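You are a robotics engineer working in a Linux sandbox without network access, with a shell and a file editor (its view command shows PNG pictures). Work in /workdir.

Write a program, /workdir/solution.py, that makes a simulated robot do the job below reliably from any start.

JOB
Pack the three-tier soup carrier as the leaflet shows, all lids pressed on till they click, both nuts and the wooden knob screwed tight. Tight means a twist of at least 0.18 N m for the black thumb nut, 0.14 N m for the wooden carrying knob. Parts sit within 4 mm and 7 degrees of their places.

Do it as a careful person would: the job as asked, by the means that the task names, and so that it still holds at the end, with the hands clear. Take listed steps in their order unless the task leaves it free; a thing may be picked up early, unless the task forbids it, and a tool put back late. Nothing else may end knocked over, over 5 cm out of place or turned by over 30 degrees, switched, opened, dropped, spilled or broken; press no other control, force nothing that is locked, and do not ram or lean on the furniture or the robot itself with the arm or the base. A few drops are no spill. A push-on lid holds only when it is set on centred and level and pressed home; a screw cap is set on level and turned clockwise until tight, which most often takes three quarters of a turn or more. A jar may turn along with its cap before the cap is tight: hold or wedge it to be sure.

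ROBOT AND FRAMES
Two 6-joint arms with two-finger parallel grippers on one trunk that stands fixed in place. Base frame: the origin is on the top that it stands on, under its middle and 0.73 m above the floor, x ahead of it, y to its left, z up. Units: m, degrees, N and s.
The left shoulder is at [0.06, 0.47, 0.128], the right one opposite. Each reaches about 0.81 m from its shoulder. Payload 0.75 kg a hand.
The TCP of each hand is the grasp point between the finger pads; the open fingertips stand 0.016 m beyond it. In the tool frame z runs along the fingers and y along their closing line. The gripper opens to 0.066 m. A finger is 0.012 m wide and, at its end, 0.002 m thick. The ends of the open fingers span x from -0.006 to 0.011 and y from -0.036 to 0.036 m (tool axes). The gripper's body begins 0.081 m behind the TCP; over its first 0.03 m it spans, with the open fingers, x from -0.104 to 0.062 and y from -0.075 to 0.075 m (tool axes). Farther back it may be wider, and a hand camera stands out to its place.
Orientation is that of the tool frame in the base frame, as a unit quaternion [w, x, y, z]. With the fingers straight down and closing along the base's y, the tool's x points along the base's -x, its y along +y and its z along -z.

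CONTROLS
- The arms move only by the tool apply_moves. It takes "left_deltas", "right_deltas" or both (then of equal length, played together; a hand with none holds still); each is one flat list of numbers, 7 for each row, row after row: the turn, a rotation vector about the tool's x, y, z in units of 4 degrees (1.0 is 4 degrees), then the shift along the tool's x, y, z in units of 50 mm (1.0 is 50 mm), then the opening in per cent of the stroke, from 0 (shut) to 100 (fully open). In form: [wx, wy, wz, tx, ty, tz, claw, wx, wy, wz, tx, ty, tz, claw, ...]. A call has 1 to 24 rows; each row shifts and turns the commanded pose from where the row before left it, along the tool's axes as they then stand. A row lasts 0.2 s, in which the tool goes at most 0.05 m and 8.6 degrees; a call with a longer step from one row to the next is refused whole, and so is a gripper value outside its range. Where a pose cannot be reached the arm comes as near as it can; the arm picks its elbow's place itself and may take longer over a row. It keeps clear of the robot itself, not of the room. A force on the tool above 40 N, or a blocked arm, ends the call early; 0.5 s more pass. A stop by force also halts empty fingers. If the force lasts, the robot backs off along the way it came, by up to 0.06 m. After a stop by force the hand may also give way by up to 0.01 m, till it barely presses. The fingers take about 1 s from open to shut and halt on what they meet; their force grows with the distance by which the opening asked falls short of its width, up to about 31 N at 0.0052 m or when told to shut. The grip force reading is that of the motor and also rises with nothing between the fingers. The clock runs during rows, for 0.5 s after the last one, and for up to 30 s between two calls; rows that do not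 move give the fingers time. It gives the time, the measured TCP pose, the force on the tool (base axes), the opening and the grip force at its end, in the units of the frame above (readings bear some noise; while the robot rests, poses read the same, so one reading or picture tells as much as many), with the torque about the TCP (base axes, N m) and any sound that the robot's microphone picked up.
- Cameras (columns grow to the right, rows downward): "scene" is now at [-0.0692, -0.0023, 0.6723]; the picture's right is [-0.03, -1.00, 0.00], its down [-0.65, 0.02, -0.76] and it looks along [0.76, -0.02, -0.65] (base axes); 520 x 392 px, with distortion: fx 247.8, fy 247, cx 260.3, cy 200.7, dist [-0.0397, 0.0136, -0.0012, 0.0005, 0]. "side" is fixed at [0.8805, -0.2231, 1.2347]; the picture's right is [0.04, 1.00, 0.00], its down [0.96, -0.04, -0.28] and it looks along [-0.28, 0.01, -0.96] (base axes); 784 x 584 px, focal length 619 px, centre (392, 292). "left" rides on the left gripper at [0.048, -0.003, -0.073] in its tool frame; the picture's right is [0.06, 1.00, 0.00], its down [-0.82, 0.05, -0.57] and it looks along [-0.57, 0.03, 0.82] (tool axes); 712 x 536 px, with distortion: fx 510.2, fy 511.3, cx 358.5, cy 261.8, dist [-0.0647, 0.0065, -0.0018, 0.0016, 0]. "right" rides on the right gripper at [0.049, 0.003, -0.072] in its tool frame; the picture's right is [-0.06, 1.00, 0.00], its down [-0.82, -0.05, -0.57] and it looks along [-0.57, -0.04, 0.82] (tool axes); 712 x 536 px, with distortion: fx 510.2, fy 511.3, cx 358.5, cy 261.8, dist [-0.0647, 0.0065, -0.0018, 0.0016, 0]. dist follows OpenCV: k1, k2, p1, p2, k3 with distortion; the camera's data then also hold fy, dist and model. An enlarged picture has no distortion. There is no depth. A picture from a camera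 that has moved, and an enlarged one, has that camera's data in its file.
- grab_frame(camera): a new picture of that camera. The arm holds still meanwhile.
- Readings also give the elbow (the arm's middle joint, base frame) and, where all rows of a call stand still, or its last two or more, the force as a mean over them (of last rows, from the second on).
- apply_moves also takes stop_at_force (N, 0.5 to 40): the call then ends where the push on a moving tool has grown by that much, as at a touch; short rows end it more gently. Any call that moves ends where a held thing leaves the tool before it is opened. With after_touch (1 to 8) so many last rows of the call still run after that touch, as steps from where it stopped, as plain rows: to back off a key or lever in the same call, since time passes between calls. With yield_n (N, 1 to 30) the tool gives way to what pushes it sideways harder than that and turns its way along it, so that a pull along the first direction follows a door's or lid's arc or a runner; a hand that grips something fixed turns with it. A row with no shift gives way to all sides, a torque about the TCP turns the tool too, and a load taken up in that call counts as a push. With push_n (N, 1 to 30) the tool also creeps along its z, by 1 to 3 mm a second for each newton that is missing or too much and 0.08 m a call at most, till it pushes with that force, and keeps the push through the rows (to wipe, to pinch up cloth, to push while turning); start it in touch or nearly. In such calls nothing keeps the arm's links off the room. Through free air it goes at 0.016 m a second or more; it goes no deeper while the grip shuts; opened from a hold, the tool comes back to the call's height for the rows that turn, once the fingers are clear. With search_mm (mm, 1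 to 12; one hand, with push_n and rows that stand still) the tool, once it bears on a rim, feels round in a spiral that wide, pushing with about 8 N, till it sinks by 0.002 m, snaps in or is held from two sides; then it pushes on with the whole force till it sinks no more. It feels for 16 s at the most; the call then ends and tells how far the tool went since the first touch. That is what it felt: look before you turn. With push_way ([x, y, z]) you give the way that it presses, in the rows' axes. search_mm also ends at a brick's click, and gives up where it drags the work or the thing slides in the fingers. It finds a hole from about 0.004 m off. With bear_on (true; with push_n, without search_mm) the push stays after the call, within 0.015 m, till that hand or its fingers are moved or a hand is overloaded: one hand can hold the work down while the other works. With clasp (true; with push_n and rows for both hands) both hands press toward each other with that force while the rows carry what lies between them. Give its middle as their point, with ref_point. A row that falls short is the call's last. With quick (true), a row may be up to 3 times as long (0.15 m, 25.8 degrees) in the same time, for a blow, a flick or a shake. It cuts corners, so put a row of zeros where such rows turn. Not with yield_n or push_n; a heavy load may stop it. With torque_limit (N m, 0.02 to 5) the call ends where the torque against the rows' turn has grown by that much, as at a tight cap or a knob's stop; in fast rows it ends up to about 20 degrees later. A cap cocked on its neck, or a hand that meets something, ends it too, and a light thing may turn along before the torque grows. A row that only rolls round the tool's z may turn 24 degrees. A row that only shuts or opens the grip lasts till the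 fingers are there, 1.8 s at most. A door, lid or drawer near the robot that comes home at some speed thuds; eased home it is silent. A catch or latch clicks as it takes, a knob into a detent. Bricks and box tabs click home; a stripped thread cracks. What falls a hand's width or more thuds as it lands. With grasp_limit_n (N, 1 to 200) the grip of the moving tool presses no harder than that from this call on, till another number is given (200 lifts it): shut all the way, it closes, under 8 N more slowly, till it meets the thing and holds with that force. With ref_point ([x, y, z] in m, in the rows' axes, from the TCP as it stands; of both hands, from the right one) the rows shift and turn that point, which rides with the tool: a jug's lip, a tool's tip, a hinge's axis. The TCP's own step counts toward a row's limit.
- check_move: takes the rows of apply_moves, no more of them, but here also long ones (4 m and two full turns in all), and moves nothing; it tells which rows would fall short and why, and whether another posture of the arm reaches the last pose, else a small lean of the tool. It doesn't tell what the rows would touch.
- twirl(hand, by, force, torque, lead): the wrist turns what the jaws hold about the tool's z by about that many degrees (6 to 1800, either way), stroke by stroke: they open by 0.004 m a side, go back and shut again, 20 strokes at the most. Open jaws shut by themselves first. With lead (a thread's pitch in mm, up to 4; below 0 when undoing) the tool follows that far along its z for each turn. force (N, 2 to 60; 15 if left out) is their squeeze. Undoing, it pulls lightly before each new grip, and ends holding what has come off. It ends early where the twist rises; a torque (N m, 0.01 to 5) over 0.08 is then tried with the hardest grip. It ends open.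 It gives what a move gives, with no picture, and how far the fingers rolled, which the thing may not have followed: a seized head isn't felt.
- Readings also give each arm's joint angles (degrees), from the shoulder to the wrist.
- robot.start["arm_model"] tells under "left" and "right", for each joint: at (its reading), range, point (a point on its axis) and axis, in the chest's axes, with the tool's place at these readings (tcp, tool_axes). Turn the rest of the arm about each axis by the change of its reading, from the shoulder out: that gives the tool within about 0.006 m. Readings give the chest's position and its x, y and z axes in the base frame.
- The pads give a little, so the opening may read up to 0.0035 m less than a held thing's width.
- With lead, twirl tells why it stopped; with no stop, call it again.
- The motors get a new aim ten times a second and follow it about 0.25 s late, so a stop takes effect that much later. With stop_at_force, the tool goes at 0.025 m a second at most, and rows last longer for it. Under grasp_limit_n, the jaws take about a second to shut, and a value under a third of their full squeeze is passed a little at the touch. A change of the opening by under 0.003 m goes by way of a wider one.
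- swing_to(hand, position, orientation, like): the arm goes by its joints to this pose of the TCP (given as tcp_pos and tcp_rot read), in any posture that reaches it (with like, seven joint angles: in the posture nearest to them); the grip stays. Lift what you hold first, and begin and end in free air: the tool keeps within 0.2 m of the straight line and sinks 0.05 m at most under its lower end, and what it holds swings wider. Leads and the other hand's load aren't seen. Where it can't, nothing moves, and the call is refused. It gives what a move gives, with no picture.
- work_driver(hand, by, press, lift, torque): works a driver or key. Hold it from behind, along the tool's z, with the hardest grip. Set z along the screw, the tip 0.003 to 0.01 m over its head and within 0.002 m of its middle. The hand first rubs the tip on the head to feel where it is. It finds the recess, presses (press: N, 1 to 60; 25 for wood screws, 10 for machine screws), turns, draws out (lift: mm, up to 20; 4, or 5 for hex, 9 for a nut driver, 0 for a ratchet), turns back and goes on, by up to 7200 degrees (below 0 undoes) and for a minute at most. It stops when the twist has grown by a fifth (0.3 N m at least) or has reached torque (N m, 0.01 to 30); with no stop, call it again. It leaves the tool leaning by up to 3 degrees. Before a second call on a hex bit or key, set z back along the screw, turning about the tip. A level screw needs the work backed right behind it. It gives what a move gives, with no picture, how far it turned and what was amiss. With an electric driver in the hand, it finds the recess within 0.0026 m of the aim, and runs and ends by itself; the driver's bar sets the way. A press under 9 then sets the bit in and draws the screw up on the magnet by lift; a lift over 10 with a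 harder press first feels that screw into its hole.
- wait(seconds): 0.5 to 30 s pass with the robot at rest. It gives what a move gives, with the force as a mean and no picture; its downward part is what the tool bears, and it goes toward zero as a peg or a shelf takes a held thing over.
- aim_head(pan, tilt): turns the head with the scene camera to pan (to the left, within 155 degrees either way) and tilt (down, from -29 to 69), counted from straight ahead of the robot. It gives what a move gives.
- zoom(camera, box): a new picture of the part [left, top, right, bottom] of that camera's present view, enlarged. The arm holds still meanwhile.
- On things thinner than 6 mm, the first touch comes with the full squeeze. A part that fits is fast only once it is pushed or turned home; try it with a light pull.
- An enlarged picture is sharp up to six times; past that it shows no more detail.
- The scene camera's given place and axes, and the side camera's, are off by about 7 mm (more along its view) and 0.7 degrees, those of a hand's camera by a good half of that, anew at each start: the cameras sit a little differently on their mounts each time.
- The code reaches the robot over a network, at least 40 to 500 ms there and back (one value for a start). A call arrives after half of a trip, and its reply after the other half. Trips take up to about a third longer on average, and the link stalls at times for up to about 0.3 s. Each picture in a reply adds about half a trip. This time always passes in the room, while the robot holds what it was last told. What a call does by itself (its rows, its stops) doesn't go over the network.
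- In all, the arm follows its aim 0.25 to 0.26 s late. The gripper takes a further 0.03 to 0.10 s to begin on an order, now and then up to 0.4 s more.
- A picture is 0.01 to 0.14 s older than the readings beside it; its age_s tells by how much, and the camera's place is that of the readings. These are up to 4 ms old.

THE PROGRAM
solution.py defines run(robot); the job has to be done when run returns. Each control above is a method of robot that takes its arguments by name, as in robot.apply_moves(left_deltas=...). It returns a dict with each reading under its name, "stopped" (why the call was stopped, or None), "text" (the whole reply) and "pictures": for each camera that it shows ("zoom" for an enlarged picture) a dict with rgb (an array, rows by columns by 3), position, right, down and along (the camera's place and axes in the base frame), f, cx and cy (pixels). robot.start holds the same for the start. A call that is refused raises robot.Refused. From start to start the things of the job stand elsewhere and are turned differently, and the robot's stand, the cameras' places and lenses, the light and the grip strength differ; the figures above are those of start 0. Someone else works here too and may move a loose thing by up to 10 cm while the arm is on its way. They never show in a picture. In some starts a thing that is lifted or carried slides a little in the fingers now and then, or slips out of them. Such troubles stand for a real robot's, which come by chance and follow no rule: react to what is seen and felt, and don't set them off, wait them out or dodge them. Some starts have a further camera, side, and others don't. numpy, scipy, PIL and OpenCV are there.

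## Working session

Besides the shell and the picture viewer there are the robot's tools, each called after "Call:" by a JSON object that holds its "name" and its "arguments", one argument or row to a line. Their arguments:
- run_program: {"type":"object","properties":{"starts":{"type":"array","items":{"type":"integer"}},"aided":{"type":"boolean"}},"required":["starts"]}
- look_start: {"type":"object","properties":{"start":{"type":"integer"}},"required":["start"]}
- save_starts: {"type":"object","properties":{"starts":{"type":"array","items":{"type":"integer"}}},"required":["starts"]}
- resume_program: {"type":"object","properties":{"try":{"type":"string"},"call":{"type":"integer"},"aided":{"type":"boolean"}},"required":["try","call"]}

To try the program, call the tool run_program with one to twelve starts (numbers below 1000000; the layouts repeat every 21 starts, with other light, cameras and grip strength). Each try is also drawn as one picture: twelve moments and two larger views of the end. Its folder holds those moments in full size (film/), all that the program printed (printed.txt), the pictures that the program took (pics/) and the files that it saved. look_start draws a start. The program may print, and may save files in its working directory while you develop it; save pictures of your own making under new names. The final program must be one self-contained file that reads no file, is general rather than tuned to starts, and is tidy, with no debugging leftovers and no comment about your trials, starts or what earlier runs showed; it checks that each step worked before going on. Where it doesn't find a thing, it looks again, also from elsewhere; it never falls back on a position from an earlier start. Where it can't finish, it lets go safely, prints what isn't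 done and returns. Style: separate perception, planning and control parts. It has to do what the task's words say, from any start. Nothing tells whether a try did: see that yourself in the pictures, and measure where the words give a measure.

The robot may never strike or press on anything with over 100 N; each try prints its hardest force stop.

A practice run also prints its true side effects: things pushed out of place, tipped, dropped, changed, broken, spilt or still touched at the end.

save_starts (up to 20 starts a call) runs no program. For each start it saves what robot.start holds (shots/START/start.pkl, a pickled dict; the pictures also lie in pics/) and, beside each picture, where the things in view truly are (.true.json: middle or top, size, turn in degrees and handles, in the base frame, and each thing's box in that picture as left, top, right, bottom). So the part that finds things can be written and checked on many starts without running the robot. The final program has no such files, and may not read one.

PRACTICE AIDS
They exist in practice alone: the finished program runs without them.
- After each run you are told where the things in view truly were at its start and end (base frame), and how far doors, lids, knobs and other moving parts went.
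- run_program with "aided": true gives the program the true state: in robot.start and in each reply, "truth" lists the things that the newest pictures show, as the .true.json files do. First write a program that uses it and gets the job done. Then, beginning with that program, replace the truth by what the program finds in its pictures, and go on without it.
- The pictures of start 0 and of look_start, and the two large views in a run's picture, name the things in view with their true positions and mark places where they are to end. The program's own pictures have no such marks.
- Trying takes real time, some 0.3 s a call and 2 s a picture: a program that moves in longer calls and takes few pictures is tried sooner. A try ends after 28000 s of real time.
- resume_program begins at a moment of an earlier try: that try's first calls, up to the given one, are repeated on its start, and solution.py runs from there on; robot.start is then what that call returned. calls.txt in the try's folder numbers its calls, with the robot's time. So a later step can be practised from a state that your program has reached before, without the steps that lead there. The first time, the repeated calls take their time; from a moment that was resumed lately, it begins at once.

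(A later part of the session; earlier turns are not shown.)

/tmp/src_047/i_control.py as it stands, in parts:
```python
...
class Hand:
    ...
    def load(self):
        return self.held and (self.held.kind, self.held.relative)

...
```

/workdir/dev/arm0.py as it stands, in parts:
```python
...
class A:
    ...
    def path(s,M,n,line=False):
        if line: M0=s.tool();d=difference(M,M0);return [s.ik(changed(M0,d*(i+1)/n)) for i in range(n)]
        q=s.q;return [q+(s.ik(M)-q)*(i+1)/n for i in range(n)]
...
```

Call:
{"name": "run_program", "arguments": {
  "starts": [151,152,153,154,155,156,157,158,159,160,161,167]
}}

```text
start 151: the program ran to its end; ended at 2455 s after 1380 calls; force stops 0; side effects: none; picture: runs/047_start151/film.png
truly, at the start (base frame, m): carrier frame middle [0.531, -0.065, 0.093], turned -84.0 degrees; blue tin middle [0.326, -0.458, 0.034], turned -29.0 degrees; green tin middle [0.613, -0.442, 0.034], turned 72.0 degrees; red soup tin middle [0.354, 0.353, 0.034], turned -44.0 degrees; mini roll middle [0.373, -0.282, 0.024], turned 86.0 degrees; mini roll middle [0.461, -0.332, 0.024], turned -9.0 degrees; mini roll middle [0.386, -0.013, 0.015], turned -6.0 degrees; mini roll middle [0.356, -0.088, 0.015], turned -16.0 degrees; chutney pot middle [0.526, -0.294, 0.024], turned 86.0 degrees; oil phial middle [0.673, 0.391, 0.019], turned -164.0 degrees; chutney pot middle [0.53, -0.226, 0.024], turned 86.0 degrees; oil phial middle [0.548, 0.27, 0.028], turned 137.0 degrees; carrier yoke middle [0.415, 0.105, 0.026], turned -180.0 degrees; carrier spoon middle [0.491, 0.18, 0.083], turned 90.0 degrees; chutney lid middle [0.383, -0.22, 0.017], turned -18.0 degrees; chutney lid middle [0.615,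 -0.231, 0.017], turned 86.0 degrees
truly, at the end (base frame, m): carrier frame middle [0.378, -0.093, 0.093], turned -83.0 degrees; blue tin middle [0.377, -0.093, 0.033], turned 96.0 degrees; green tin middle [0.377, -0.094, 0.079], turned 96.0 degrees; red soup tin middle [0.377, -0.094, 0.125], turned 97.0 degrees; mini roll middle [0.35, -0.07, 0.027], turned 4.0 degrees; mini roll middle [0.355, -0.121, 0.027], turned 28.0 degrees; mini roll middle [0.399, -0.066, 0.027], turned -87.0 degrees; mini roll middle [0.404, -0.115, 0.027], turned 51.0 degrees; chutney pot middle [0.374, -0.067, 0.072], turned 138.0 degrees; oil phial middle [0.417, -0.089, 0.077], turned 128.0 degrees; chutney pot middle [0.379, -0.123, 0.072], turned -28.0 degrees; oil phial middle [0.338, -0.097, 0.077], turned -113.0 degrees; carrier yoke middle [0.379, -0.093, 0.179], turned 97.0 degrees; carrier spoon middle [0.305, -0.102, 0.082], turned -82.0 degrees; chutney lid middle [0.374, -0.067, 0.083], turned -56.0 degrees; chutney lid middle [0.379, -0.123, 0.083], turned -12.0 degrees
356 s: stopped in row 9 (right hand): the held thing left the tool; the commanded pose is now the measured one
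436 s: blue tin in place
493 s: roll in place
558 s: roll in place
611 s: roll in place
624 s: the roll is not where it was
691 s: roll in place
770 s: green tin in place
814 s: pot in place
866 s: pot in place
946 s: pot lid fastened
1006 s: pot lid fastened
1117 s: phial in place
1225 s: phial in place
1331 s: red tin in place
1363 s: stopped in row 8 (left hand): the held thing left the tool; the commanded pose is now the measured one
1456 s: steel lid fastened
1514 s: yoke in place
1764 s: nut fastened
2042 s: nut fastened
2194 s: spoon in place
2449 s: knob fastened
The carrier is packed: the lids have clicked, and the nuts and the knob are tight.

start 152: the program ran to its end; ended at 1361 s after 817 calls; force stops 0; side effects: none; picture: runs/047_start152/film.png
truly, at the start (base frame, m): carrier frame middle [0.472, -0.006, 0.093], turned 88.0 degrees; blue tin middle [0.35, -0.396, 0.034], turned -92.0 degrees; green tin middle [0.557, -0.438, 0.034], turned -9.0 degrees; red soup tin middle [0.383, 0.415, 0.034], turned -174.0 degrees; mini roll middle [0.626, -0.308, 0.024], turned 174.0 degrees; mini roll middle [0.416, -0.214, 0.024], turned -81.0 degrees; mini roll middle [0.186, -0.228, 0.015], turned 136.0 degrees; mini roll middle [0.335, -0.068, 0.015], turned 92.0 degrees; chutney pot middle [0.534, -0.227, 0.024], turned 170.0 degrees; oil phial middle [0.335, 0.02, 0.019], turned -87.0 degrees; chutney pot middle [0.619, -0.015, 0.015], turned 167.0 degrees; oil phial middle [0.404, 0.208, 0.028], turned 32.0 degrees; carrier yoke middle [0.415, 0.155, 0.026], turned 180.0 degrees; carrier spoon middle [0.492, 0.23, 0.083], turned 90.0 degrees; chutney lid middle [0.636, -0.086, 0.008], turned -161.0 degrees; chutney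 lid middle [0.559, -0.143, 0.017], turned -100.0 degrees
truly, at the end (base frame, m): carrier frame middle [0.381, -0.036, 0.093], turned 144.0 degrees; blue tin middle [0.381, -0.036, 0.033], turned 144.0 degrees; green tin middle [0.38, -0.037, 0.079], turned -36.0 degrees; red soup tin middle [0.381, -0.037, 0.125], turned -36.0 degrees; mini roll middle [0.415, -0.031, 0.027], turned 173.0 degrees; mini roll middle [0.386, -0.07, 0.027], turned 146.0 degrees; mini roll middle [0.349, -0.042, 0.027], turned -169.0 degrees; mini roll middle [0.376, -0.003, 0.027], turned -48.0 degrees; chutney pot middle [0.359, -0.021, 0.072], turned -76.0 degrees; oil phial middle [0.404, -0.006, 0.077], turned -143.0 degrees; chutney pot middle [0.403, -0.055, 0.072], turned 160.0 degrees; oil phial middle [0.356, -0.069, 0.077], turned -138.0 degrees; carrier yoke middle [0.385, 0.078, 0.009], turned 166.0 degrees; carrier spoon middle [0.492, 0.23, 0.083], turned 90.0 degrees; chutney lid middle [0.403, -0.055, 0.083], turned 177.0 degrees; chutney lid middle [0.359, -0.021, 0.083], turned 11.0 degrees
206 s: the phial is not where it was
385 s: blue tin in place
444 s: roll in place
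503 s: roll in place
560 s: roll in place
610 s: roll in place
675 s: green tin in place
724 s: pot in place
812 s: pot in place
880 s: pot lid fastened
988 s: pot lid fastened
1051 s: phial in place
1100 s: phial in place
1182 s: red tin in place
1255 s: steel lid fastened
1279 s: stopped in row 12 (left hand): the held thing left the tool; the commanded pose is now the measured one
1299 s: there is no room or reach for the hand at the yoke
1299 s: no hand can take the yoke
1299 s: no hand can take the yoke
1299 s: no hand can take the yoke
1299 s: no hand can take the yoke
1299 s: no hand can take the yoke
1299 s: no hand can take the yoke
1299 s: no hand can take the yoke
1299 s: no hand can take the yoke
1299 s: no hand can take the yoke
1299 s: no hand can take the yoke
Stopped: no hand can take the yoke. Not yet fitted and fastened: yoke (1), spoon (1), knob (1), nut (2).

start 153: the program ran to its end; ended at 2031 s after 1376 calls; force stops 0; side effects: none; picture: runs/047_start153/film.png
truly, at the start (base frame, m): carrier frame middle [0.415, -0.015, 0.093], turned -4.0 degrees; blue tin middle [0.342, -0.394, 0.034], turned -128.0 degrees; green tin middle [0.557, -0.437, 0.034], turned -171.0 degrees; red soup tin middle [0.38, 0.437, 0.034], turned -175.0 degrees; mini roll middle [0.672, -0.154, 0.015], turned 122.0 degrees; mini roll middle [0.567, -0.007, 0.015], turned -84.0 degrees; mini roll middle [0.633, -0.042, 0.015], turned -127.0 degrees; mini roll middle [0.414, -0.154, 0.024], turned 90.0 degrees; chutney pot middle [0.575, 0.068, 0.015], turned -32.0 degrees; oil phial middle [0.608, 0.474, 0.028], turned 8.0 degrees; chutney pot middle [0.653, -0.32, 0.019], turned 92.0 degrees; oil phial middle [0.331, 0.275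, 0.028], turned 88.0 degrees; carrier yoke middle [0.41, 0.175, 0.026], turned -179.0 degrees; carrier spoon middle [0.485, 0.251, 0.083], turned 91.0 degrees; chutney lid middle [0.431, -0.22, 0.017], turned -109.0 degrees; chutney lid middle [0.53, -0.183, 0.017], turned -165.0 degrees
truly, at the end (base frame, m): carrier frame middle [0.368, 0.053, 0.093], turned 24.0 degrees; blue tin middle [0.369, 0.054, 0.033], turned -155.0 degrees; green tin middle [0.369, 0.053, 0.079], turned -155.0 degrees; red soup tin middle [0.37, 0.053, 0.125], turned -155.0 degrees; mini roll middle [0.402, 0.041, 0.027], turned 174.0 degrees; mini roll middle [0.337, 0.066, 0.027], turned 1.0 degrees; mini roll middle [0.38, 0.088, 0.027], turned -78.0 degrees; mini roll middle [0.356, 0.02, 0.027], turned -21.0 degrees; chutney pot middle [0.394, 0.066, 0.072], turned 39.0 degrees; oil phial middle [0.353, 0.088, 0.077], turned -57.0 degrees; chutney pot middle [0.344, 0.043, 0.072], turned 71.0 degrees; oil phial middle [0.386, 0.017, 0.077], turned 54.0 degrees; carrier yoke middle [0.368, 0.052, 0.179], turned 24.0 degrees; carrier spoon middle [0.398, -0.015, 0.082], turned 25.0 degrees; chutney lid middle [0.344, 0.043, 0.083], turned 98.0 degrees; chutney lid middle [0.394, 0.066, 0.083], turned -169.0 degrees
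303 s: blue tin in place
399 s: roll in place
456 s: roll in place
560 s: roll in place
574 s: the roll is not where it was
627 s: roll in place
692 s: green tin in place
778 s: pot in place
827 s: pot in place
936 s: pot lid fastened
1012 s: pot lid fastened
1050 s: phial in place
1092 s: phial in place
1148 s: red tin in place
1204 s: steel lid fastened
1259 s: yoke in place
1507 s: nut fastened
1738 s: nut fastened
1801 s: spoon in place
2026 s: knob fastened
The carrier is packed: the lids have clicked, and the nuts and the knob are tight.

start 154: the program ran to its end; ended at 2600 s after 1345 calls; force stops 0; side effects: none; picture: runs/047_start154/film.png
truly, at the start (base frame, m): carrier frame middle [0.516, -0.037, 0.093], turned 96.0 degrees; blue tin middle [0.445, -0.41, 0.034], turned 90.0 degrees; green tin middle [0.645, -0.452, 0.034], turned -24.0 degrees; red soup tin middle [0.445, 0.308, 0.034], turned 90.0 degrees; mini roll middle [0.346, -0.309, 0.018], turned 180.0 degrees; mini roll middle [0.402, -0.205, 0.024], turned 90.0 degrees; mini roll middle [0.537, -0.286, 0.024], turned 178.0 degrees; mini roll middle [0.605, -0.284, 0.024], turned -123.0 degrees; chutney pot middle [0.306, -0.428, 0.015], turned -22.0 degrees; oil phial middle [0.492, 0.145, 0.028], turned -99.0 degrees; chutney pot middle [0.537, -0.184, 0.024], turned 170.0 degrees; oil phial middle [0.272, 0.237, 0.019], turned 136.0 degrees; carrier yoke middle [0.465, 0.105, 0.026], turned -180.0 degrees; carrier spoon middle [0.542, 0.18, 0.083], turned 90.0 degrees; chutney lid middle [0.699, -0.105, 0.008], turned 105.0 degrees; chutney lid middle [0.671, -0.019, 0.008], turned 138.0 degrees
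truly, at the end (base frame, m): carrier frame middle [0.405, -0.085, 0.093], turned 152.0 degrees; blue tin middle [0.405, -0.086, 0.033], turned -28.0 degrees; green tin middle [0.405, -0.086, 0.079], turned -28.0 degrees; red soup tin middle [0.405, -0.086, 0.125], turned 152.0 degrees; mini roll middle [0.371, -0.098, 0.027], turned -176.0 degrees; mini roll middle [0.395, -0.053, 0.027], turned -72.0 degrees; mini roll middle [0.414, -0.119, 0.027], turned 15.0 degrees; mini roll middle [0.437, -0.075, 0.027], turned -119.0 degrees; chutney pot middle [0.38, -0.074, 0.072], turned -125.0 degrees; oil phial middle [0.424, -0.052, 0.077], turned 158.0 degrees; chutney pot middle [0.429, -0.1, 0.072], turned 67.0 degrees; oil phial middle [0.387, -0.119, 0.077], turned -115.0 degrees; carrier yoke middle [0.406, -0.085, 0.179], turned 152.0 degrees; carrier spoon middle [0.438, -0.02, 0.082], turned 150.0 degrees; chutney lid middle [0.38, -0.074, 0.083], turned -72.0 degrees; chutney lid middle [0.429, -0.1, 0.083], turned 125.0 degrees
327 s: blue tin in place
399 s: roll in place
475 s: roll in place
548 s: roll in place
622 s: roll in place
702 s: green tin in place
771 s: pot in place
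837 s: pot in place
962 s: pot lid fastened
1085 s: pot lid fastened
1241 s: phial in place
1302 s: phial in place
1392 s: red tin in place
1483 s: steel lid fastened
1546 s: yoke in place
1813 s: nut fastened
2212 s: nut fastened
2317 s: spoon in place
2594 s: knob fastened
The carrier is packed: the lids have clicked, and the nuts and the knob are tight.

start 155: the program ran to its end; ended at 2285 s after 1332 calls; force stops 0; side effects: carrier nut on the floor; picture: runs/047_start155/film.png
truly, at the start (base frame, m): carrier frame middle [0.51, -0.05, 0.093], turned 90.0 degrees; blue tin middle [0.405, -0.498, 0.034], turned 87.0 degrees; green tin middle [0.63, -0.427, 0.034], turned 17.0 degrees; red soup tin middle [0.394, 0.317, 0.034], turned 75.0 degrees; mini roll middle [0.452, -0.366, 0.024], turned -123.0 degrees; mini roll middle [0.402, -0.205, 0.024], turned 90.0 degrees; mini roll middle [0.247, -0.339, 0.015], turned -119.0 degrees; mini roll middle [0.66, -0.082, 0.015], turned -49.0 degrees; chutney pot middle [0.379, -0.127, 0.015], turned 41.0 degrees; oil phial middle [0.693, 0.211, 0.028], turned 171.0 degrees; chutney pot middle [0.594, -0.24, 0.024], turned -128.0 degrees; oil phial middle [0.719, 0.249, 0.01], turned -95.0 degrees; carrier yoke middle [0.475, 0.105, 0.026], turned 157.0 degrees; carrier spoon middle [0.542, 0.18, 0.083], turned 90.0 degrees; chutney lid middle [0.491, -0.21, 0.017], turned -2.0 degrees; chutney lid middle [0.655, -0.157, 0.013], turned -177.0 degrees
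truly, at the end (base frame, m): carrier frame middle [0.391, -0.083, 0.093], turned 147.0 degrees; blue tin middle [0.39, -0.083, 0.033], turned -33.0 degrees; green tin middle [0.391, -0.083, 0.079], turned 147.0 degrees; red soup tin middle [0.391, -0.084, 0.125], turned 146.0 degrees; mini roll middle [0.383, -0.051, 0.027], turned 143.0 degrees; mini roll middle [0.397, -0.117, 0.027], turned -125.0 degrees; mini roll middle [0.358, -0.091, 0.027], turned -79.0 degrees; mini roll middle [0.424, -0.075, 0.027], turned -174.0 degrees; chutney pot middle [0.368, -0.068, 0.072], turned 83.0 degrees; oil phial middle [0.371, -0.114, 0.077], turned 137.0 degrees; chutney pot middle [0.414, -0.099, 0.072], turned 167.0 degrees; oil phial middle [0.413, -0.051, 0.077], turned 67.0 degrees; carrier yoke middle [0.391, -0.083, 0.179], turned 147.0 degrees; carrier spoon middle [0.542, 0.18, 0.083], turned 90.0 degrees; chutney lid middle [0.368, -0.068, 0.083], turned 99.0 degrees; chutney lid middle [0.414, -0.099, 0.083], turned 137.0 degrees
335 s: blue tin in place
380 s: roll in place
430 s: roll in place
490 s: roll in place
579 s: roll in place
641 s: green tin in place
674 s: pot in place
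719 s: pot in place
778 s: pot lid fastened
834 s: pot lid fastened
954 s: phial in place
1089 s: phial in place
1155 s: red tin in place
1224 s: steel lid fastened
1265 s: yoke in place
1473 s: nut fastened
1522 s: the nut is not where it was
1583 s: the nut is not where it was
1707 s: the nut is nowhere to be seen
1813 s: the nut is nowhere to be seen
1924 s: the nut is nowhere to be seen
2046 s: the nut is nowhere to be seen
2154 s: the nut is nowhere to be seen
2257 s: no hand can take the nut
2257 s: no hand can take the nut
2257 s: no hand can take the nut
2257 s: no hand can take the nut
2257 s: no hand can take the nut
Stopped: no hand can take the nut. Not yet fitted and fastened: spoon (1), knob (1), nut (1).

start 156: the program ran to its end; ended at 2473 s after 1694 calls; force stops 0; side effects: none; picture: runs/047_start156/film.png
truly, at the start (base frame, m): carrier frame middle [0.52, 0.012, 0.093], turned 90.0 degrees; blue tin middle [0.348, -0.362, 0.032], turned 156.0 degrees; green tin middle [0.655, -0.427, 0.034], turned -178.0 degrees; red soup tin middle [0.377, 0.387, 0.034], turned 83.0 degrees; mini roll middle [0.402, -0.221, 0.024], turned 90.0 degrees; mini roll middle [0.383, -0.026, 0.015], turned 169.0 degrees; mini roll middle [0.476, -0.237, 0.024], turned 95.0 degrees; mini roll middle [0.679, -0.036, 0.015], turned -129.0 degrees; chutney pot middle [0.507, -0.437, 0.024], turned 49.0 degrees; oil phial middle [0.686, 0.033, 0.019], turned 146.0 degrees; chutney pot middle [0.549, -0.179, 0.024], turned -65.0 degrees; oil phial middle [0.505, 0.218, 0.028], turned 95.0 degrees; carrier yoke middle [0.465, 0.155, 0.026], turned -180.0 degrees; carrier spoon middle [0.541, 0.23, 0.083], turned 90.0 degrees; chutney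 lid middle [0.702, -0.287, 0.015], turned 165.0 degrees; chutney lid middle [0.482, -0.136, 0.017], turned -176.0 degrees
truly, at the end (base frame, m): carrier frame middle [0.42, -0.036, 0.093], turned 145.0 degrees; blue tin middle [0.42, -0.036, 0.033], turned -35.0 degrees; green tin middle [0.418, -0.036, 0.079], turned 146.0 degrees; red soup tin middle [0.418, -0.036, 0.125], turned 145.0 degrees; mini roll middle [0.386, -0.045, 0.027], turned -125.0 degrees; mini roll middle [0.425, -0.07, 0.027], turned 70.0 degrees; mini roll middle [0.413, -0.001, 0.027], turned -179.0 degrees; mini roll middle [0.453, -0.03, 0.027], turned 150.0 degrees; chutney pot middle [0.395, -0.021, 0.072], turned -166.0 degrees; oil phial middle [0.44, -0.003, 0.077], turned -71.0 degrees; chutney pot middle [0.441, -0.052, 0.072], turned -115.0 degrees; oil phial middle [0.396, -0.068, 0.077], turned -59.0 degrees; carrier yoke middle [0.42, -0.036, 0.179], turned 145.0 degrees; carrier spoon middle [0.461, 0.022, 0.082], turned 145.0 degrees; chutney lid middle [0.441, -0.052, 0.083], turned 101.0 degrees; chutney lid middle [0.395, -0.021, 0.083], turned 179.0 degrees
341 s: blue tin in place
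397 s: roll in place
444 s: roll in place
497 s: roll in place
591 s: roll in place
652 s: green tin in place
703 s: pot in place
744 s: pot in place
797 s: pot lid fastened
889 s: pot lid fastened
965 s: phial in place
1065 s: phial in place
1132 s: red tin in place
1193 s: steel lid fastened
1230 s: yoke in place
1470 s: nut fastened
1927 s: nut fastened
2006 s: spoon in place
2468 s: knob fastened
The carrier is packed: the lids have clicked, and the nuts and the knob are tight.

start 157: the program ran to its end; ended at 2821 s after 1543 calls; force stops 0; side effects: none; picture: runs/047_start157/film.png
truly, at the start (base frame, m): carrier frame middle [0.519, -0.05, 0.093], turned -5.0 degrees; blue tin middle [0.447, -0.468, 0.034], turned 41.0 degrees; green tin middle [0.65, -0.496, 0.034], turned 177.0 degrees; red soup tin middle [0.391, 0.34, 0.034], turned -100.0 degrees; mini roll middle [0.391, -0.211, 0.024], turned 166.0 degrees; mini roll middle [0.383, -0.028, 0.015], turned 35.0 degrees; mini roll middle [0.467, -0.208, 0.024], turned 176.0 degrees; mini roll middle [0.247, -0.32, 0.015], turned 23.0 degrees; chutney pot middle [0.581, -0.289, 0.024], turned -27.0 degrees; oil phial middle [0.367, -0.093, 0.019], turned 141.0 degrees; chutney pot middle [0.705, -0.321, 0.021], turned 75.0 degrees; oil phial middle [0.373, 0.213, 0.028], turned 84.0 degrees; carrier yoke middle [0.465, 0.105, 0.026], turned 180.0 degrees; carrier spoon middle [0.542, 0.18, 0.083], turned 90.0 degrees; chutney lid middle [0.677, -0.009, 0.008], turned 106.0 degrees; chutney lid middle [0.676, -0.248, 0.017], turned 143.0 degrees
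truly, at the end (base frame, m): carrier frame middle [0.411, -0.018, 0.093], turned -58.0 degrees; blue tin middle [0.41, -0.018, 0.033], turned 122.0 degrees; green tin middle [0.411, -0.018, 0.079], turned -58.0 degrees; red soup tin middle [0.41, -0.018, 0.125], turned 122.0 degrees; mini roll middle [0.403, -0.051, 0.027], turned 107.0 degrees; mini roll middle [0.417, 0.015, 0.027], turned 81.0 degrees; mini roll middle [0.445, -0.025, 0.027], turned -151.0 degrees; mini roll middle [0.377, -0.01, 0.027], turned 28.0 degrees; chutney pot middle [0.396, 0.007, 0.072], turned 77.0 degrees; oil phial middle [0.444, 0.004, 0.077], turned 139.0 degrees; chutney pot middle [0.424, -0.042, 0.072], turned 62.0 degrees; oil phial middle [0.377, -0.039, 0.077], turned -34.0 degrees; carrier yoke middle [0.412, -0.018, 0.179], turned 122.0 degrees; carrier spoon middle [0.351, -0.055, 0.082], turned -56.0 degrees; chutney lid middle [0.424, -0.042, 0.083], turned 45.0 degrees; chutney lid middle [0.396, 0.007, 0.083], turned -126.0 degrees
335 s: the right hand is held up
338 s: the frame is not where it was
502 s: blue tin in place
563 s: roll in place
624 s: roll in place
690 s: roll in place
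752 s: roll in place
833 s: green tin in place
885 s: pot in place
985 s: pot in place
1056 s: pot lid fastened
1176 s: pot lid fastened
1237 s: phial in place
1296 s: phial in place
1388 s: red tin in place
1464 s: steel lid fastened
1551 s: yoke in place
1841 s: nut fastened
2108 s: nut fastened
2269 s: spoon in place
2814 s: knob fastened
The carrier is packed: the lids have clicked, and the nuts and the knob are tight.

start 158: the program ran to its end; ended at 2538 s after 1724 calls; force stops 0; side effects: none; picture: runs/047_start158/film.png
truly, at the start (base frame, m): carrier frame middle [0.51, 0.05, 0.093], turned 90.0 degrees; blue tin middle [0.45, -0.336, 0.034], turned 90.0 degrees; green tin middle [0.674, -0.387, 0.034], turned 93.0 degrees; red soup tin middle [0.396, 0.463, 0.034], turned 4.0 degrees; mini roll middle [0.379, 0.015, 0.015], turned 42.0 degrees; mini roll middle [0.392, -0.131, 0.024], turned -129.0 degrees; mini roll middle [0.254, -0.179, 0.015], turned 150.0 degrees; mini roll middle [0.48, -0.131, 0.024], turned 90.0 degrees; chutney pot middle [0.561, -0.198, 0.024], turned 90.0 degrees; oil phial middle [0.585, 0.194, 0.028], turned 74.0 degrees; chutney pot middle [0.561, -0.13, 0.024], turned 90.0 degrees; oil phial middle [0.345, 0.253, 0.01], turned 88.0 degrees; carrier yoke middle [0.465, 0.205, 0.026], turned -180.0 degrees; carrier spoon middle [0.541, 0.28, 0.083], turned 90.0 degrees; chutney lid middle [0.641, -0.16, 0.017], turned 74.0 degrees; chutney lid middle [0.488, -0.204, 0.017], turned 32.0 degrees
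truly, at the end (base frame, m): carrier frame middle [0.426, -0.011, 0.093], turned 89.0 degrees; blue tin middle [0.425, -0.012, 0.033], turned 88.0 degrees; green tin middle [0.424, -0.012, 0.079], turned 89.0 degrees; red soup tin middle [0.424, -0.011, 0.125], turned -91.0 degrees; mini roll middle [0.451, 0.011, 0.027], turned -5.0 degrees; mini roll middle [0.402, -0.032, 0.027], turned 142.0 degrees; mini roll middle [0.401, 0.013, 0.027], turned 178.0 degrees; mini roll middle [0.45, -0.038, 0.027], turned -13.0 degrees; chutney pot middle [0.426, 0.017, 0.072], turned 157.0 degrees; oil phial middle [0.464, -0.012, 0.077], turned -106.0 degrees; chutney pot middle [0.423, -0.039, 0.072], turned 13.0 degrees; oil phial middle [0.386, -0.012, 0.077], turned -111.0 degrees; carrier yoke middle [0.425, -0.01, 0.179], turned 89.0 degrees; carrier spoon middle [0.498, -0.012, 0.082], turned 87.0 degrees; chutney lid middle [0.423, -0.039, 0.083], turned -18.0 degrees; chutney lid middle [0.426, 0.017, 0.083], turned 60.0 degrees
322 s: blue tin in place
377 s: roll in place
430 s: roll in place
479 s: no hand can take the roll
479 s: no hand can take the roll
479 s: no hand can take the roll
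479 s: no hand can take the roll
479 s: roll in place
588 s: there is no room or reach for the hand at the roll
588 s: roll in place
657 s: green tin in place
662 s: the pot is not where it was
710 s: pot in place
750 s: pot in place
837 s: pot lid fastened
938 s: pot lid fastened
1096 s: phial in place
1202 s: phial in place
1276 s: red tin in place
1339 s: steel lid fastened
1381 s: yoke in place
1687 s: nut fastened
1904 s: nut fastened
1962 s: spoon in place
2532 s: knob fastened
The carrier is packed: the lids have clicked, and the nuts and the knob are tight.

start 159: the program ran to its end; ended at 2198 s after 1392 calls; force stops 0; side effects: none; picture: runs/047_start159/film.png
truly, at the start (base frame, m): carrier frame middle [0.548, -0.064, 0.093], turned 90.0 degrees; blue tin middle [0.461, -0.502, 0.034], turned 78.0 degrees; green tin middle [0.675, -0.446, 0.034], turned -57.0 degrees; red soup tin middle [0.375, 0.34, 0.034], turned -138.0 degrees; mini roll middle [0.213, -0.299, 0.015], turned -147.0 degrees; mini roll middle [0.719, -0.232, 0.02], turned 31.0 degrees; mini roll middle [0.387, -0.174, 0.019], turned -11.0 degrees; mini roll middle [0.469, -0.236, 0.024], turned -173.0 degrees; chutney pot middle [0.686, -0.044, 0.015], turned 62.0 degrees; oil phial middle [0.535, 0.289, 0.028], turned 27.0 degrees; chutney pot middle [0.562, -0.228, 0.024], turned 33.0 degrees; oil phial middle [0.374, -0.032, 0.019], turned -138.0 degrees; carrier yoke middle [0.469, 0.115, 0.026], turned -180.0 degrees; carrier spoon middle [0.545, 0.19, 0.083], turned 90.0 degrees; chutney lid middle [0.414, -0.305, 0.017], turned -113.0 degrees; chutney lid middle [0.695, -0.141, 0.008], turned 3.0 degrees
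truly, at the end (base frame, m): carrier frame middle [0.425, -0.097, 0.093], turned 120.0 degrees; blue tin middle [0.425, -0.097, 0.033], turned -60.0 degrees; green tin middle [0.425, -0.097, 0.079], turned -60.0 degrees; red soup tin middle [0.425, -0.097, 0.125], turned -61.0 degrees; mini roll middle [0.391, -0.09, 0.027], turned 170.0 degrees; mini roll middle [0.459, -0.106, 0.027], turned -175.0 degrees; mini roll middle [0.436, -0.064, 0.027], turned -179.0 degrees; mini roll middle [0.417, -0.13, 0.027], turned -63.0 degrees; chutney pot middle [0.438, -0.121, 0.072], turned -28.0 degrees; oil phial middle [0.459, -0.076, 0.077], turned -19.0 degrees; chutney pot middle [0.41, -0.073, 0.072], turned 125.0 degrees; oil phial middle [0.392, -0.115, 0.077], turned 147.0 degrees; carrier yoke middle [0.425, -0.097, 0.179], turned 120.0 degrees; carrier spoon middle [0.485, -0.062, 0.082], turned 120.0 degrees; chutney lid middle [0.41, -0.073, 0.083], turned -9.0 degrees; chutney lid middle [0.438, -0.121, 0.083], turned -72.0 degrees
308 s: stopped in row 15 (right hand): the held thing left the tool; the commanded pose is now the measured one
377 s: blue tin in place
479 s: roll in place
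532 s: roll in place
588 s: roll in place
694 s: roll in place
759 s: green tin in place
802 s: pot in place
884 s: pot in place
940 s: pot lid fastened
1034 s: pot lid fastened
1073 s: phial in place
1162 s: phial in place
1235 s: red tin in place
1255 s: stopped in row 7 (left hand): the held thing left the tool; the commanded pose is now the measured one
1343 s: steel lid fastened
1389 s: yoke in place
1629 s: nut fastened
1897 s: nut fastened
1957 s: spoon in place
2193 s: knob fastened
The carrier is packed: the lids have clicked, and the nuts and the knob are tight.

start 160: the program ran to its end; ended at 2307 s after 1589 calls; force stops 0; side effects: none; picture: runs/047_start160/film.png
truly, at the start (base frame, m): carrier frame middle [0.411, -0.037, 0.093], turned -92.0 degrees; blue tin middle [0.36, -0.485, 0.034], turned -35.0 degrees; green tin middle [0.598, -0.481, 0.034], turned 170.0 degrees; red soup tin middle [0.327, 0.349, 0.034], turned -149.0 degrees; mini roll middle [0.273, -0.325, 0.015], turned 100.0 degrees; mini roll middle [0.382, -0.287, 0.024], turned -28.0 degrees; mini roll middle [0.597, -0.214, 0.024], turned 132.0 degrees; mini roll middle [0.498, -0.224, 0.024], turned 131.0 degrees; chutney pot middle [0.633, -0.07, 0.015], turned -80.0 degrees; oil phial middle [0.532, 0.196, 0.028], turned 19.0 degrees; chutney pot middle [0.625, -0.138, 0.015], turned -169.0 degrees; oil phial middle [0.246, 0.198, 0.019], turned 153.0 degrees; carrier yoke middle [0.466, 0.103, 0.026], turned 9.0 degrees; carrier spoon middle [0.491, 0.18, 0.083], turned 90.0 degrees; chutney lid middle [0.65, -0.363, 0.016], turned 0.0 degrees; chutney lid middle [0.557, -0.02, 0.008], turned 88.0 degrees
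truly, at the end (base frame, m): carrier frame middle [0.395, -0.098, 0.093], turned -95.0 degrees; blue tin middle [0.394, -0.099, 0.033], turned 85.0 degrees; green tin middle [0.394, -0.1, 0.079], turned -95.0 degrees; red soup tin middle [0.394, -0.1, 0.125], turned 85.0 degrees; mini roll middle [0.372, -0.072, 0.027], turned 65.0 degrees; mini roll middle [0.418, -0.078, 0.027], turned -84.0 degrees; mini roll middle [0.416, -0.125, 0.027], turned 94.0 degrees; mini roll middle [0.367, -0.122, 0.027], turned 52.0 degrees; chutney pot middle [0.391, -0.128, 0.072], turned -159.0 degrees; oil phial middle [0.434, -0.103, 0.077], turned -28.0 degrees; chutney pot middle [0.396, -0.073, 0.072], turned -114.0 degrees; oil phial middle [0.356, -0.096, 0.077], turned 89.0 degrees; carrier yoke middle [0.395, -0.099, 0.179], turned -95.0 degrees; carrier spoon middle [0.324, -0.093, 0.082], turned -95.0 degrees; chutney lid middle [0.396, -0.073, 0.083], turned 99.0 degrees; chutney lid middle [0.391, -0.128, 0.083], turned -52.0 degrees
261 s: blue tin in place
319 s: roll in place
369 s: roll in place
420 s: roll in place
480 s: roll in place
536 s: green tin in place
572 s: pot in place
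647 s: pot in place
737 s: pot lid fastened
832 s: pot lid fastened
926 s: phial in place
1018 s: phial in place
1050 s: stopped in row 9 (left hand): the held thing left the tool; the commanded pose is now the measured one
1141 s: red tin in place
1210 s: steel lid fastened
1257 s: yoke in place
1470 s: nut fastened
1829 s: nut fastened
1976 s: the left hand is held up
2077 s: spoon in place
2302 s: knob fastened
The carrier is packed: the lids have clicked, and the nuts and the knob are tight.

start 161: the program ran to its end; ended at 2747 s after 1536 calls; force stops 0; side effects: none; picture: runs/047_start161/film.png
truly, at the start (base frame, m): carrier frame middle [0.46, 0.05, 0.093], turned 90.0 degrees; blue tin middle [0.395, -0.31, 0.034], turned 90.0 degrees; green tin middle [0.615, -0.296, 0.034], turned 90.0 degrees; red soup tin middle [0.448, 0.473, 0.034], turned -87.0 degrees; mini roll middle [0.191, -0.207, 0.015], turned 72.0 degrees; mini roll middle [0.435, -0.146, 0.024], turned -167.0 degrees; mini roll middle [0.329, -0.003, 0.015], turned 48.0 degrees; mini roll middle [0.282, -0.254, 0.015], turned -55.0 degrees; chutney pot middle [0.512, -0.088, 0.024], turned -43.0 degrees; oil phial middle [0.318, 0.33, 0.028], turned 158.0 degrees; chutney pot middle [0.624, -0.041, 0.015], turned 26.0 degrees; oil phial middle [0.613, 0.118, 0.019], turned 157.0 degrees; carrier yoke middle [0.415, 0.205, 0.026], turned -180.0 degrees; carrier spoon middle [0.491, 0.28, 0.083], turned 90.0 degrees; chutney lid middle [0.526, -0.157, 0.017], turned -1.0 degrees; chutney lid middle [0.609, 0.047, 0.008], turned 132.0 degrees
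truly, at the end (base frame, m): carrier frame middle [0.373, 0.081, 0.093], turned 145.0 degrees; blue tin middle [0.373, 0.08, 0.033], turned -35.0 degrees; green tin middle [0.372, 0.08, 0.079], turned 145.0 degrees; red soup tin middle [0.373, 0.08, 0.125], turned -35.0 degrees; mini roll middle [0.408, 0.086, 0.027], turned -113.0 degrees; mini roll middle [0.377, 0.048, 0.027], turned -168.0 degrees; mini roll middle [0.366, 0.114, 0.027], turned -120.0 degrees; chutney pot middle [0.35, 0.095, 0.072], turned 58.0 degrees; oil phial middle [0.35, 0.046, 0.077], turned -163.0 degrees; chutney pot middle [0.396, 0.064, 0.072], turned 157.0 degrees; oil phial middle [0.395, 0.112, 0.077], turned -144.0 degrees; carrier yoke middle [0.373, 0.08, 0.179], turned -36.0 degrees; carrier spoon middle [0.414, 0.137, 0.082], turned 145.0 degrees; chutney lid middle [0.35, 0.095, 0.082], turned -2.0 degrees; chutney lid middle [0.396, 0.064, 0.082], turned -81.0 degrees; soup tin lid middle [0.373, 0.08, 0.157], turned -65.0 degrees
381 s: blue tin in place
449 s: there is no room or reach for the hand at the roll
530 s: roll in place
593 s: roll in place
648 s: roll in place
709 s: roll in place
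792 s: green tin in place
840 s: pot in place
944 s: pot in place
1083 s: pot lid fastened
1207 s: pot lid fastened
1258 s: phial in place
1347 s: phial in place
1424 s: red tin in place
1476 s: steel lid fastened
1500 s: stopped in row 8 (left hand): the held thing left the tool; the commanded pose is now the measured one
1582 s: yoke in place
1823 s: nut fastened
2412 s: nut fastened
2495 s: spoon in place
2741 s: knob fastened
The carrier is packed: the lids have clicked, and the nuts and the knob are tight.

start 167: the program ran to its end; ended at 2396 s after 1561 calls; force stops 0; side effects: none; picture: runs/047_start167/film.png
truly, at the start (base frame, m): carrier frame middle [0.542, 0.004, 0.093], turned -77.0 degrees; blue tin middle [0.419, -0.438, 0.034], turned -5.0 degrees; green tin middle [0.606, -0.385, 0.034], turned 87.0 degrees; red soup tin middle [0.367, 0.404, 0.034], turned -68.0 degrees; mini roll middle [0.429, -0.324, 0.024], turned -177.0 degrees; mini roll middle [0.472, -0.162, 0.024], turned 180.0 degrees; mini roll middle [0.381, 0.0, 0.015], turned 22.0 degrees; mini roll middle [0.355, -0.295, 0.02], turned 137.0 degrees; chutney pot middle [0.462, -0.261, 0.024], turned 58.0 degrees; oil phial middle [0.676, 0.203, 0.028], turned -94.0 degrees; chutney pot middle [0.707, -0.399, 0.019], turned 99.0 degrees; oil phial middle [0.49, 0.285, 0.028], turned -20.0 degrees; carrier yoke middle [0.465, 0.155, 0.026], turned 180.0 degrees; carrier spoon middle [0.542, 0.23, 0.083], turned 90.0 degrees; chutney lid middle [0.628, -0.193, 0.017], turned 129.0 degrees; chutney lid middle [0.552, -0.222, 0.017], turned 83.0 degrees
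truly, at the end (base frame, m): carrier frame middle [0.411, -0.046, 0.093], turned -77.0 degrees; blue tin middle [0.41, -0.047, 0.033], turned 104.0 degrees; green tin middle [0.41, -0.047, 0.079], turned 103.0 degrees; red soup tin middle [0.41, -0.048, 0.125], turned 103.0 degrees; mini roll middle [0.426, -0.02, 0.027], turned 167.0 degrees; mini roll middle [0.439, -0.067, 0.027], turned 45.0 degrees; mini roll middle [0.392, -0.076, 0.027], turned -112.0 degrees; mini roll middle [0.381, -0.029, 0.027], turned -56.0 degrees; chutney pot middle [0.404, -0.02, 0.072], turned 133.0 degrees; oil phial middle [0.448, -0.039, 0.077], turned 175.0 degrees; chutney pot middle [0.416, -0.076, 0.072], turned 75.0 degrees; oil phial middle [0.372, -0.056, 0.077], turned 10.0 degrees; carrier yoke middle [0.412, -0.047, 0.179], turned 104.0 degrees; carrier spoon middle [0.343, -0.062, 0.082], turned -77.0 degrees; chutney lid middle [0.416, -0.076, 0.083], turned 54.0 degrees; chutney lid middle [0.404, -0.02, 0.083], turned 158.0 degrees
333 s: blue tin in place
405 s: roll in place
454 s: roll in place
510 s: roll in place
588 s: roll in place
652 s: green tin in place
692 s: pot in place
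781 s: pot in place
839 s: pot lid fastened
932 s: pot lid fastened
1092 s: phial in place
1184 s: phial in place
1272 s: red tin in place
1342 s: steel lid fastened
1384 s: yoke in place
1614 s: nut fastened
1857 s: nut fastened
1995 s: spoon in place
2391 s: knob fastened
The carrier is packed: the lids have clicked, and the nuts and the knob are tight.
```

```bash
cd /workdir; ls; ls runs | tail -20; cmp solution.py dev/solution_047.py && echo same; cat /tmp/v.py
```

```text
build.py
dev
fk
lg
log.txt
lr
mont.py
pics
py
runs
shots
sm
solution.py
src
start0
v
043_start148
044_start0
044_start13
045_start0
046_start10
046_start13
046_start20
046_start4
047_start151
047_start152
047_start153
047_start154
047_start155
047_start156
047_start157
047_start158
047_start159
047_start160
047_start161
047_start167
same
import glob,json,os,cv2,numpy as np
def files(s): return sorted(glob.glob(f'runs/042_start{s}/pics/*.png'),key=lambda f:int(os.path.basename(f).split('_')[0]))
def head(f): return json.load(open(f[:-3]+'json'))['position'][2]>.6
T=[];H=[]
for s in range(139,151):
    fs=files(s)[-5:]
    f=[f for f in fs if head(f)][-1];im=cv2.imread(f);h,w=im.shape[:2];im=cv2.resize(im[:,w//2-int(h*.45):w//2+int(h*.45)],(380,420));cv2.putText(im,str(s),(5,22),0,.8,(0,255,255),2);T.append(im)
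    f=[f for f in fs if not head(f)][-1];im=cv2.resize(cv2.imread(f),(400,300))[::-1,::-1].copy();cv2.putText(im,str(s),(5,22),0,.8,(0,255,255),2);H.append(im)
cv2.imwrite('/tmp/ends.png',np.vstack([np.hstack(T[i:i+4]) for i in (0,4,8)]))
cv2.imwrite('/tmp/ends2.png',np.vstack([np.hstack(H[i:i+4]) for i in (0,4,8)]))
D={139:((394,-102,117),[(361,-93),(404,-70),(427,-113),(383,-135)],(394,-102,-63),[(405,-128),(381,-78)],[(430,-85),(359,-120)],(394,-102,-62),(325,-138)),
140:((368,82,-121),[(360,116),(401,89),(335,74)],(368,82,-121),[(354,59),(382,106)],[(402,62),(335,101)],(368,82,59),(429,45)),
141:((378,-86,147),[(345,-93),(384,-118),(371,-52),(411,-77)],(377,-86,-33),[(355,-71),(401,-102)],[(358,-118),(398,-54)],(379,-84,147),(417,-25)),
142:((356,-35,-35),[(350,-3),(363,-68),(323,-42),(390,-28)],(357,-35,145),[(379,-52),(334,-20)],[(334,-67),(379,-3)],(356,-35,146),(395,23)),
143:((361,93,-92),[(386,115),(338,119),(383,67),(336,69)],(361,93,87),[(363,121),(361,66)],[(322,95),(401,90)],(360,93,88),(431,90)),
144:((377,-39,-34),[(344,-45),(407,-33),(371,-6),(383,-72)],(377,-40,145),[(355,-25),(400,-56)],[(399,-8),(356,-72)],(377,-40,146),(417,18)),
145:((374,-34,148),[(344,-42),(367,-1),(382,-67),(409,-26)],(374,-35,148),[(397,-49),(350,-20)],[(354,-67),(394,-2)],(373,-34,148),(411,27)),
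146:((412,-49,102),[(431,-19),(440,-67),(393,-77),(385,-30)],(412,-48,101),[(406,-22),(417,-76)],[(451,-41),(373,-57)],(412,-48,-78),(336,-63)),
147:((386,-80,-59),[(379,-113),(395,-48),(419,-89),(352,-74)],(386,-80,-59),[(371,-57),(401,-104)],[(420,-60),(353,-100)],(386,-81,122),(445,-44)),
148:((388,-94,-61),[(355,-85),(377,-127),(397,-61),(422,-103)],(389,-94,118),[(375,-70),(401,-119)],[(424,-75),(355,-112)],(390,-94,119),(451,-61)),
149:((386,-43,143),[(351,-50),(381,-12),(418,-38),(391,-77)],(386,-44,-37),[(408,-61),(363,-28)],[(409,-14),(362,-75)],(386,-43,143),(432,17)),
150:((403,-87,-61),[(370,-78),(392,-120),(411,-54),(435,-96)],(402,-87,-61),[(388,-62),(416,-112)],[(437,-67),(369,-105)],(403,-87,119),(466,-51))}
def err(b,ps,pl):
    a=np.radians(b[2]);R=np.array([[np.cos(a),-np.sin(a)],[np.sin(a),np.cos(a)]])
    return [round(float(np.linalg.norm((np.array(p)-b[:2])@R-np.array(pl),axis=1).min()),1) for p in ps]
for s,(b,r,g,p,ph,f,sp) in D.items():
    print(s,'rolls',err(b,r,[(x,y) for x in(24,-24) for y in(24,-24)]),'pots',err(g,p,[(28,0),(-28,0)]),'phials',err(g,ph,[(0,39),(0,-39)]),'spoon',err(f,[sp],[(0,-73.9)]))
print()
for s,(b,r,g,p,ph,f,sp) in D.items():
    a=np.radians(f[2]);R=np.array([[np.cos(a),-np.sin(a)],[np.sin(a),np.cos(a)]]);print(s,np.round((np.array(sp)-f[:2])@R,1))
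```

```bash
cd /workdir; ls runs/047_start155 runs/047_start155/film; ls runs/047_start155/pics | wc -l; cat runs/047_start155/printed.txt | tail -30; echo ----; cat runs/047_start152/printed.txt | tail -30
```

```text
runs/047_start155:
calls.txt
film
film.png
pics
printed.txt
solution.py

runs/047_start155/film:
00_0s.png
01_79s.png
02_128s.png
03_265s.png
04_367s.png
05_561s.png
06_768s.png
07_1114s.png
08_1304s.png
09_1604s.png
10_1874s.png
11_2285s.png
1122
335 s: blue tin in place
380 s: roll in place
430 s: roll in place
490 s: roll in place
579 s: roll in place
641 s: green tin in place
674 s: pot in place
719 s: pot in place
778 s: pot lid fastened
834 s: pot lid fastened
954 s: phial in place
1089 s: phial in place
1155 s: red tin in place
1224 s: steel lid fastened
1265 s: yoke in place
1473 s: nut fastened
1522 s: the nut is not where it was
1583 s: the nut is not where it was
1707 s: the nut is nowhere to be seen
1813 s: the nut is nowhere to be seen
1924 s: the nut is nowhere to be seen
2046 s: the nut is nowhere to be seen
2154 s: the nut is nowhere to be seen
2257 s: no hand can take the nut
2257 s: no hand can take the nut
2257 s: no hand can take the nut
2257 s: no hand can take the nut
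2257 s: no hand can take the nut
Stopped: no hand can take the nut. Not yet fitted and fastened: spoon (1), knob (1), nut (1).
----
206 s: the phial is not where it was
385 s: blue tin in place
444 s: roll in place
503 s: roll in place
560 s: roll in place
610 s: roll in place
675 s: green tin in place
724 s: pot in place
812 s: pot in place
880 s: pot lid fastened
988 s: pot lid fastened
1051 s: phial in place
1100 s: phial in place
1182 s: red tin in place
1255 s: steel lid fastened
1279 s: stopped in row 12 (left hand): the held thing left the tool; the commanded pose is now the measured one
1299 s: there is no room or reach for the hand at the yoke
1299 s: no hand can take the yoke
1299 s: no hand can take the yoke
1299 s: no hand can take the yoke
1299 s: no hand can take the yoke
1299 s: no hand can take the yoke
1299 s: no hand can take the yoke
1299 s: no hand can take the yoke
1299 s: no hand can take the yoke
1299 s: no hand can take the yoke
1299 s: no hand can take the yoke
Stopped: no hand can take the yoke. Not yet fitted and fastened: yoke (1), spoon (1), knob (1), nut (2).
```

```bash
cd /workdir; cat > /tmp/v47.py <<'E'
import glob,json,os,cv2,numpy as np,sys
run=sys.argv[1]; starts=[int(a) for a in sys.argv[2:]]
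def files(s): return sorted(glob.glob(f'runs/{run}_start{s}/pics/*.png'),key=lambda f:int(os.path.basename(f).split('_')[0]))
def head(f): return json.load(open(f[:-3]+'json'))['position'][2]>.6
T=[];H=[]
for s in starts:
    fs=files(s)[-12:]
    f=[f for f in fs if head(f)][-1];im=cv2.imread(f);h,w=im.shape[:2];im=cv2.resize(im[:,max(0,w//2-int(h*.45)):w//2+int(h*.45)],(380,420));cv2.putText(im,str(s),(5,22),0,.8,(0,255,255),2);T.append(im)
    g=[f for f in fs if not head(f)]
    im=cv2.resize(cv2.imread(g[-1]),(400,300))[::-1,::-1].copy() if g else np.zeros((300,400,3),np.uint8);cv2.putText(im,str(s),(5,22),0,.8,(0,255,255),2);H.append(im)
while len(T)%4: T.append(T[0]*0);H.append(H[0]*0)
cv2.imwrite('/tmp/ends.png',np.vstack([np.hstack(T[i:i+4]) for i in range(0,len(T),4)]))
cv2.imwrite('/tmp/ends2.png',np.vstack([np.hstack(H[i:i+4]) for i in range(0,len(H),4)]))
E
python /tmp/v47.py 047 151 153 154 156 157 158 159 160 161 167; grep -n "" runs/047_start155/calls.txt | awk -F'[ :]' '{print}' | sed -n 1,5p; awk '{print}' runs/047_start155/calls.txt | cut -c1-170 | grep -n -E "^ *[0-9]+" | head -3
```

```text
1:1 0.1 s grab_frame
2:2 0.2 s grab_frame
3:3 1.5 s aim_head
4:4 1.6 s grab_frame
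5:5 1.7 s grab_frame
1:1 0.1 s grab_frame
2:2 0.2 s grab_frame
3:3 1.5 s aim_head
```

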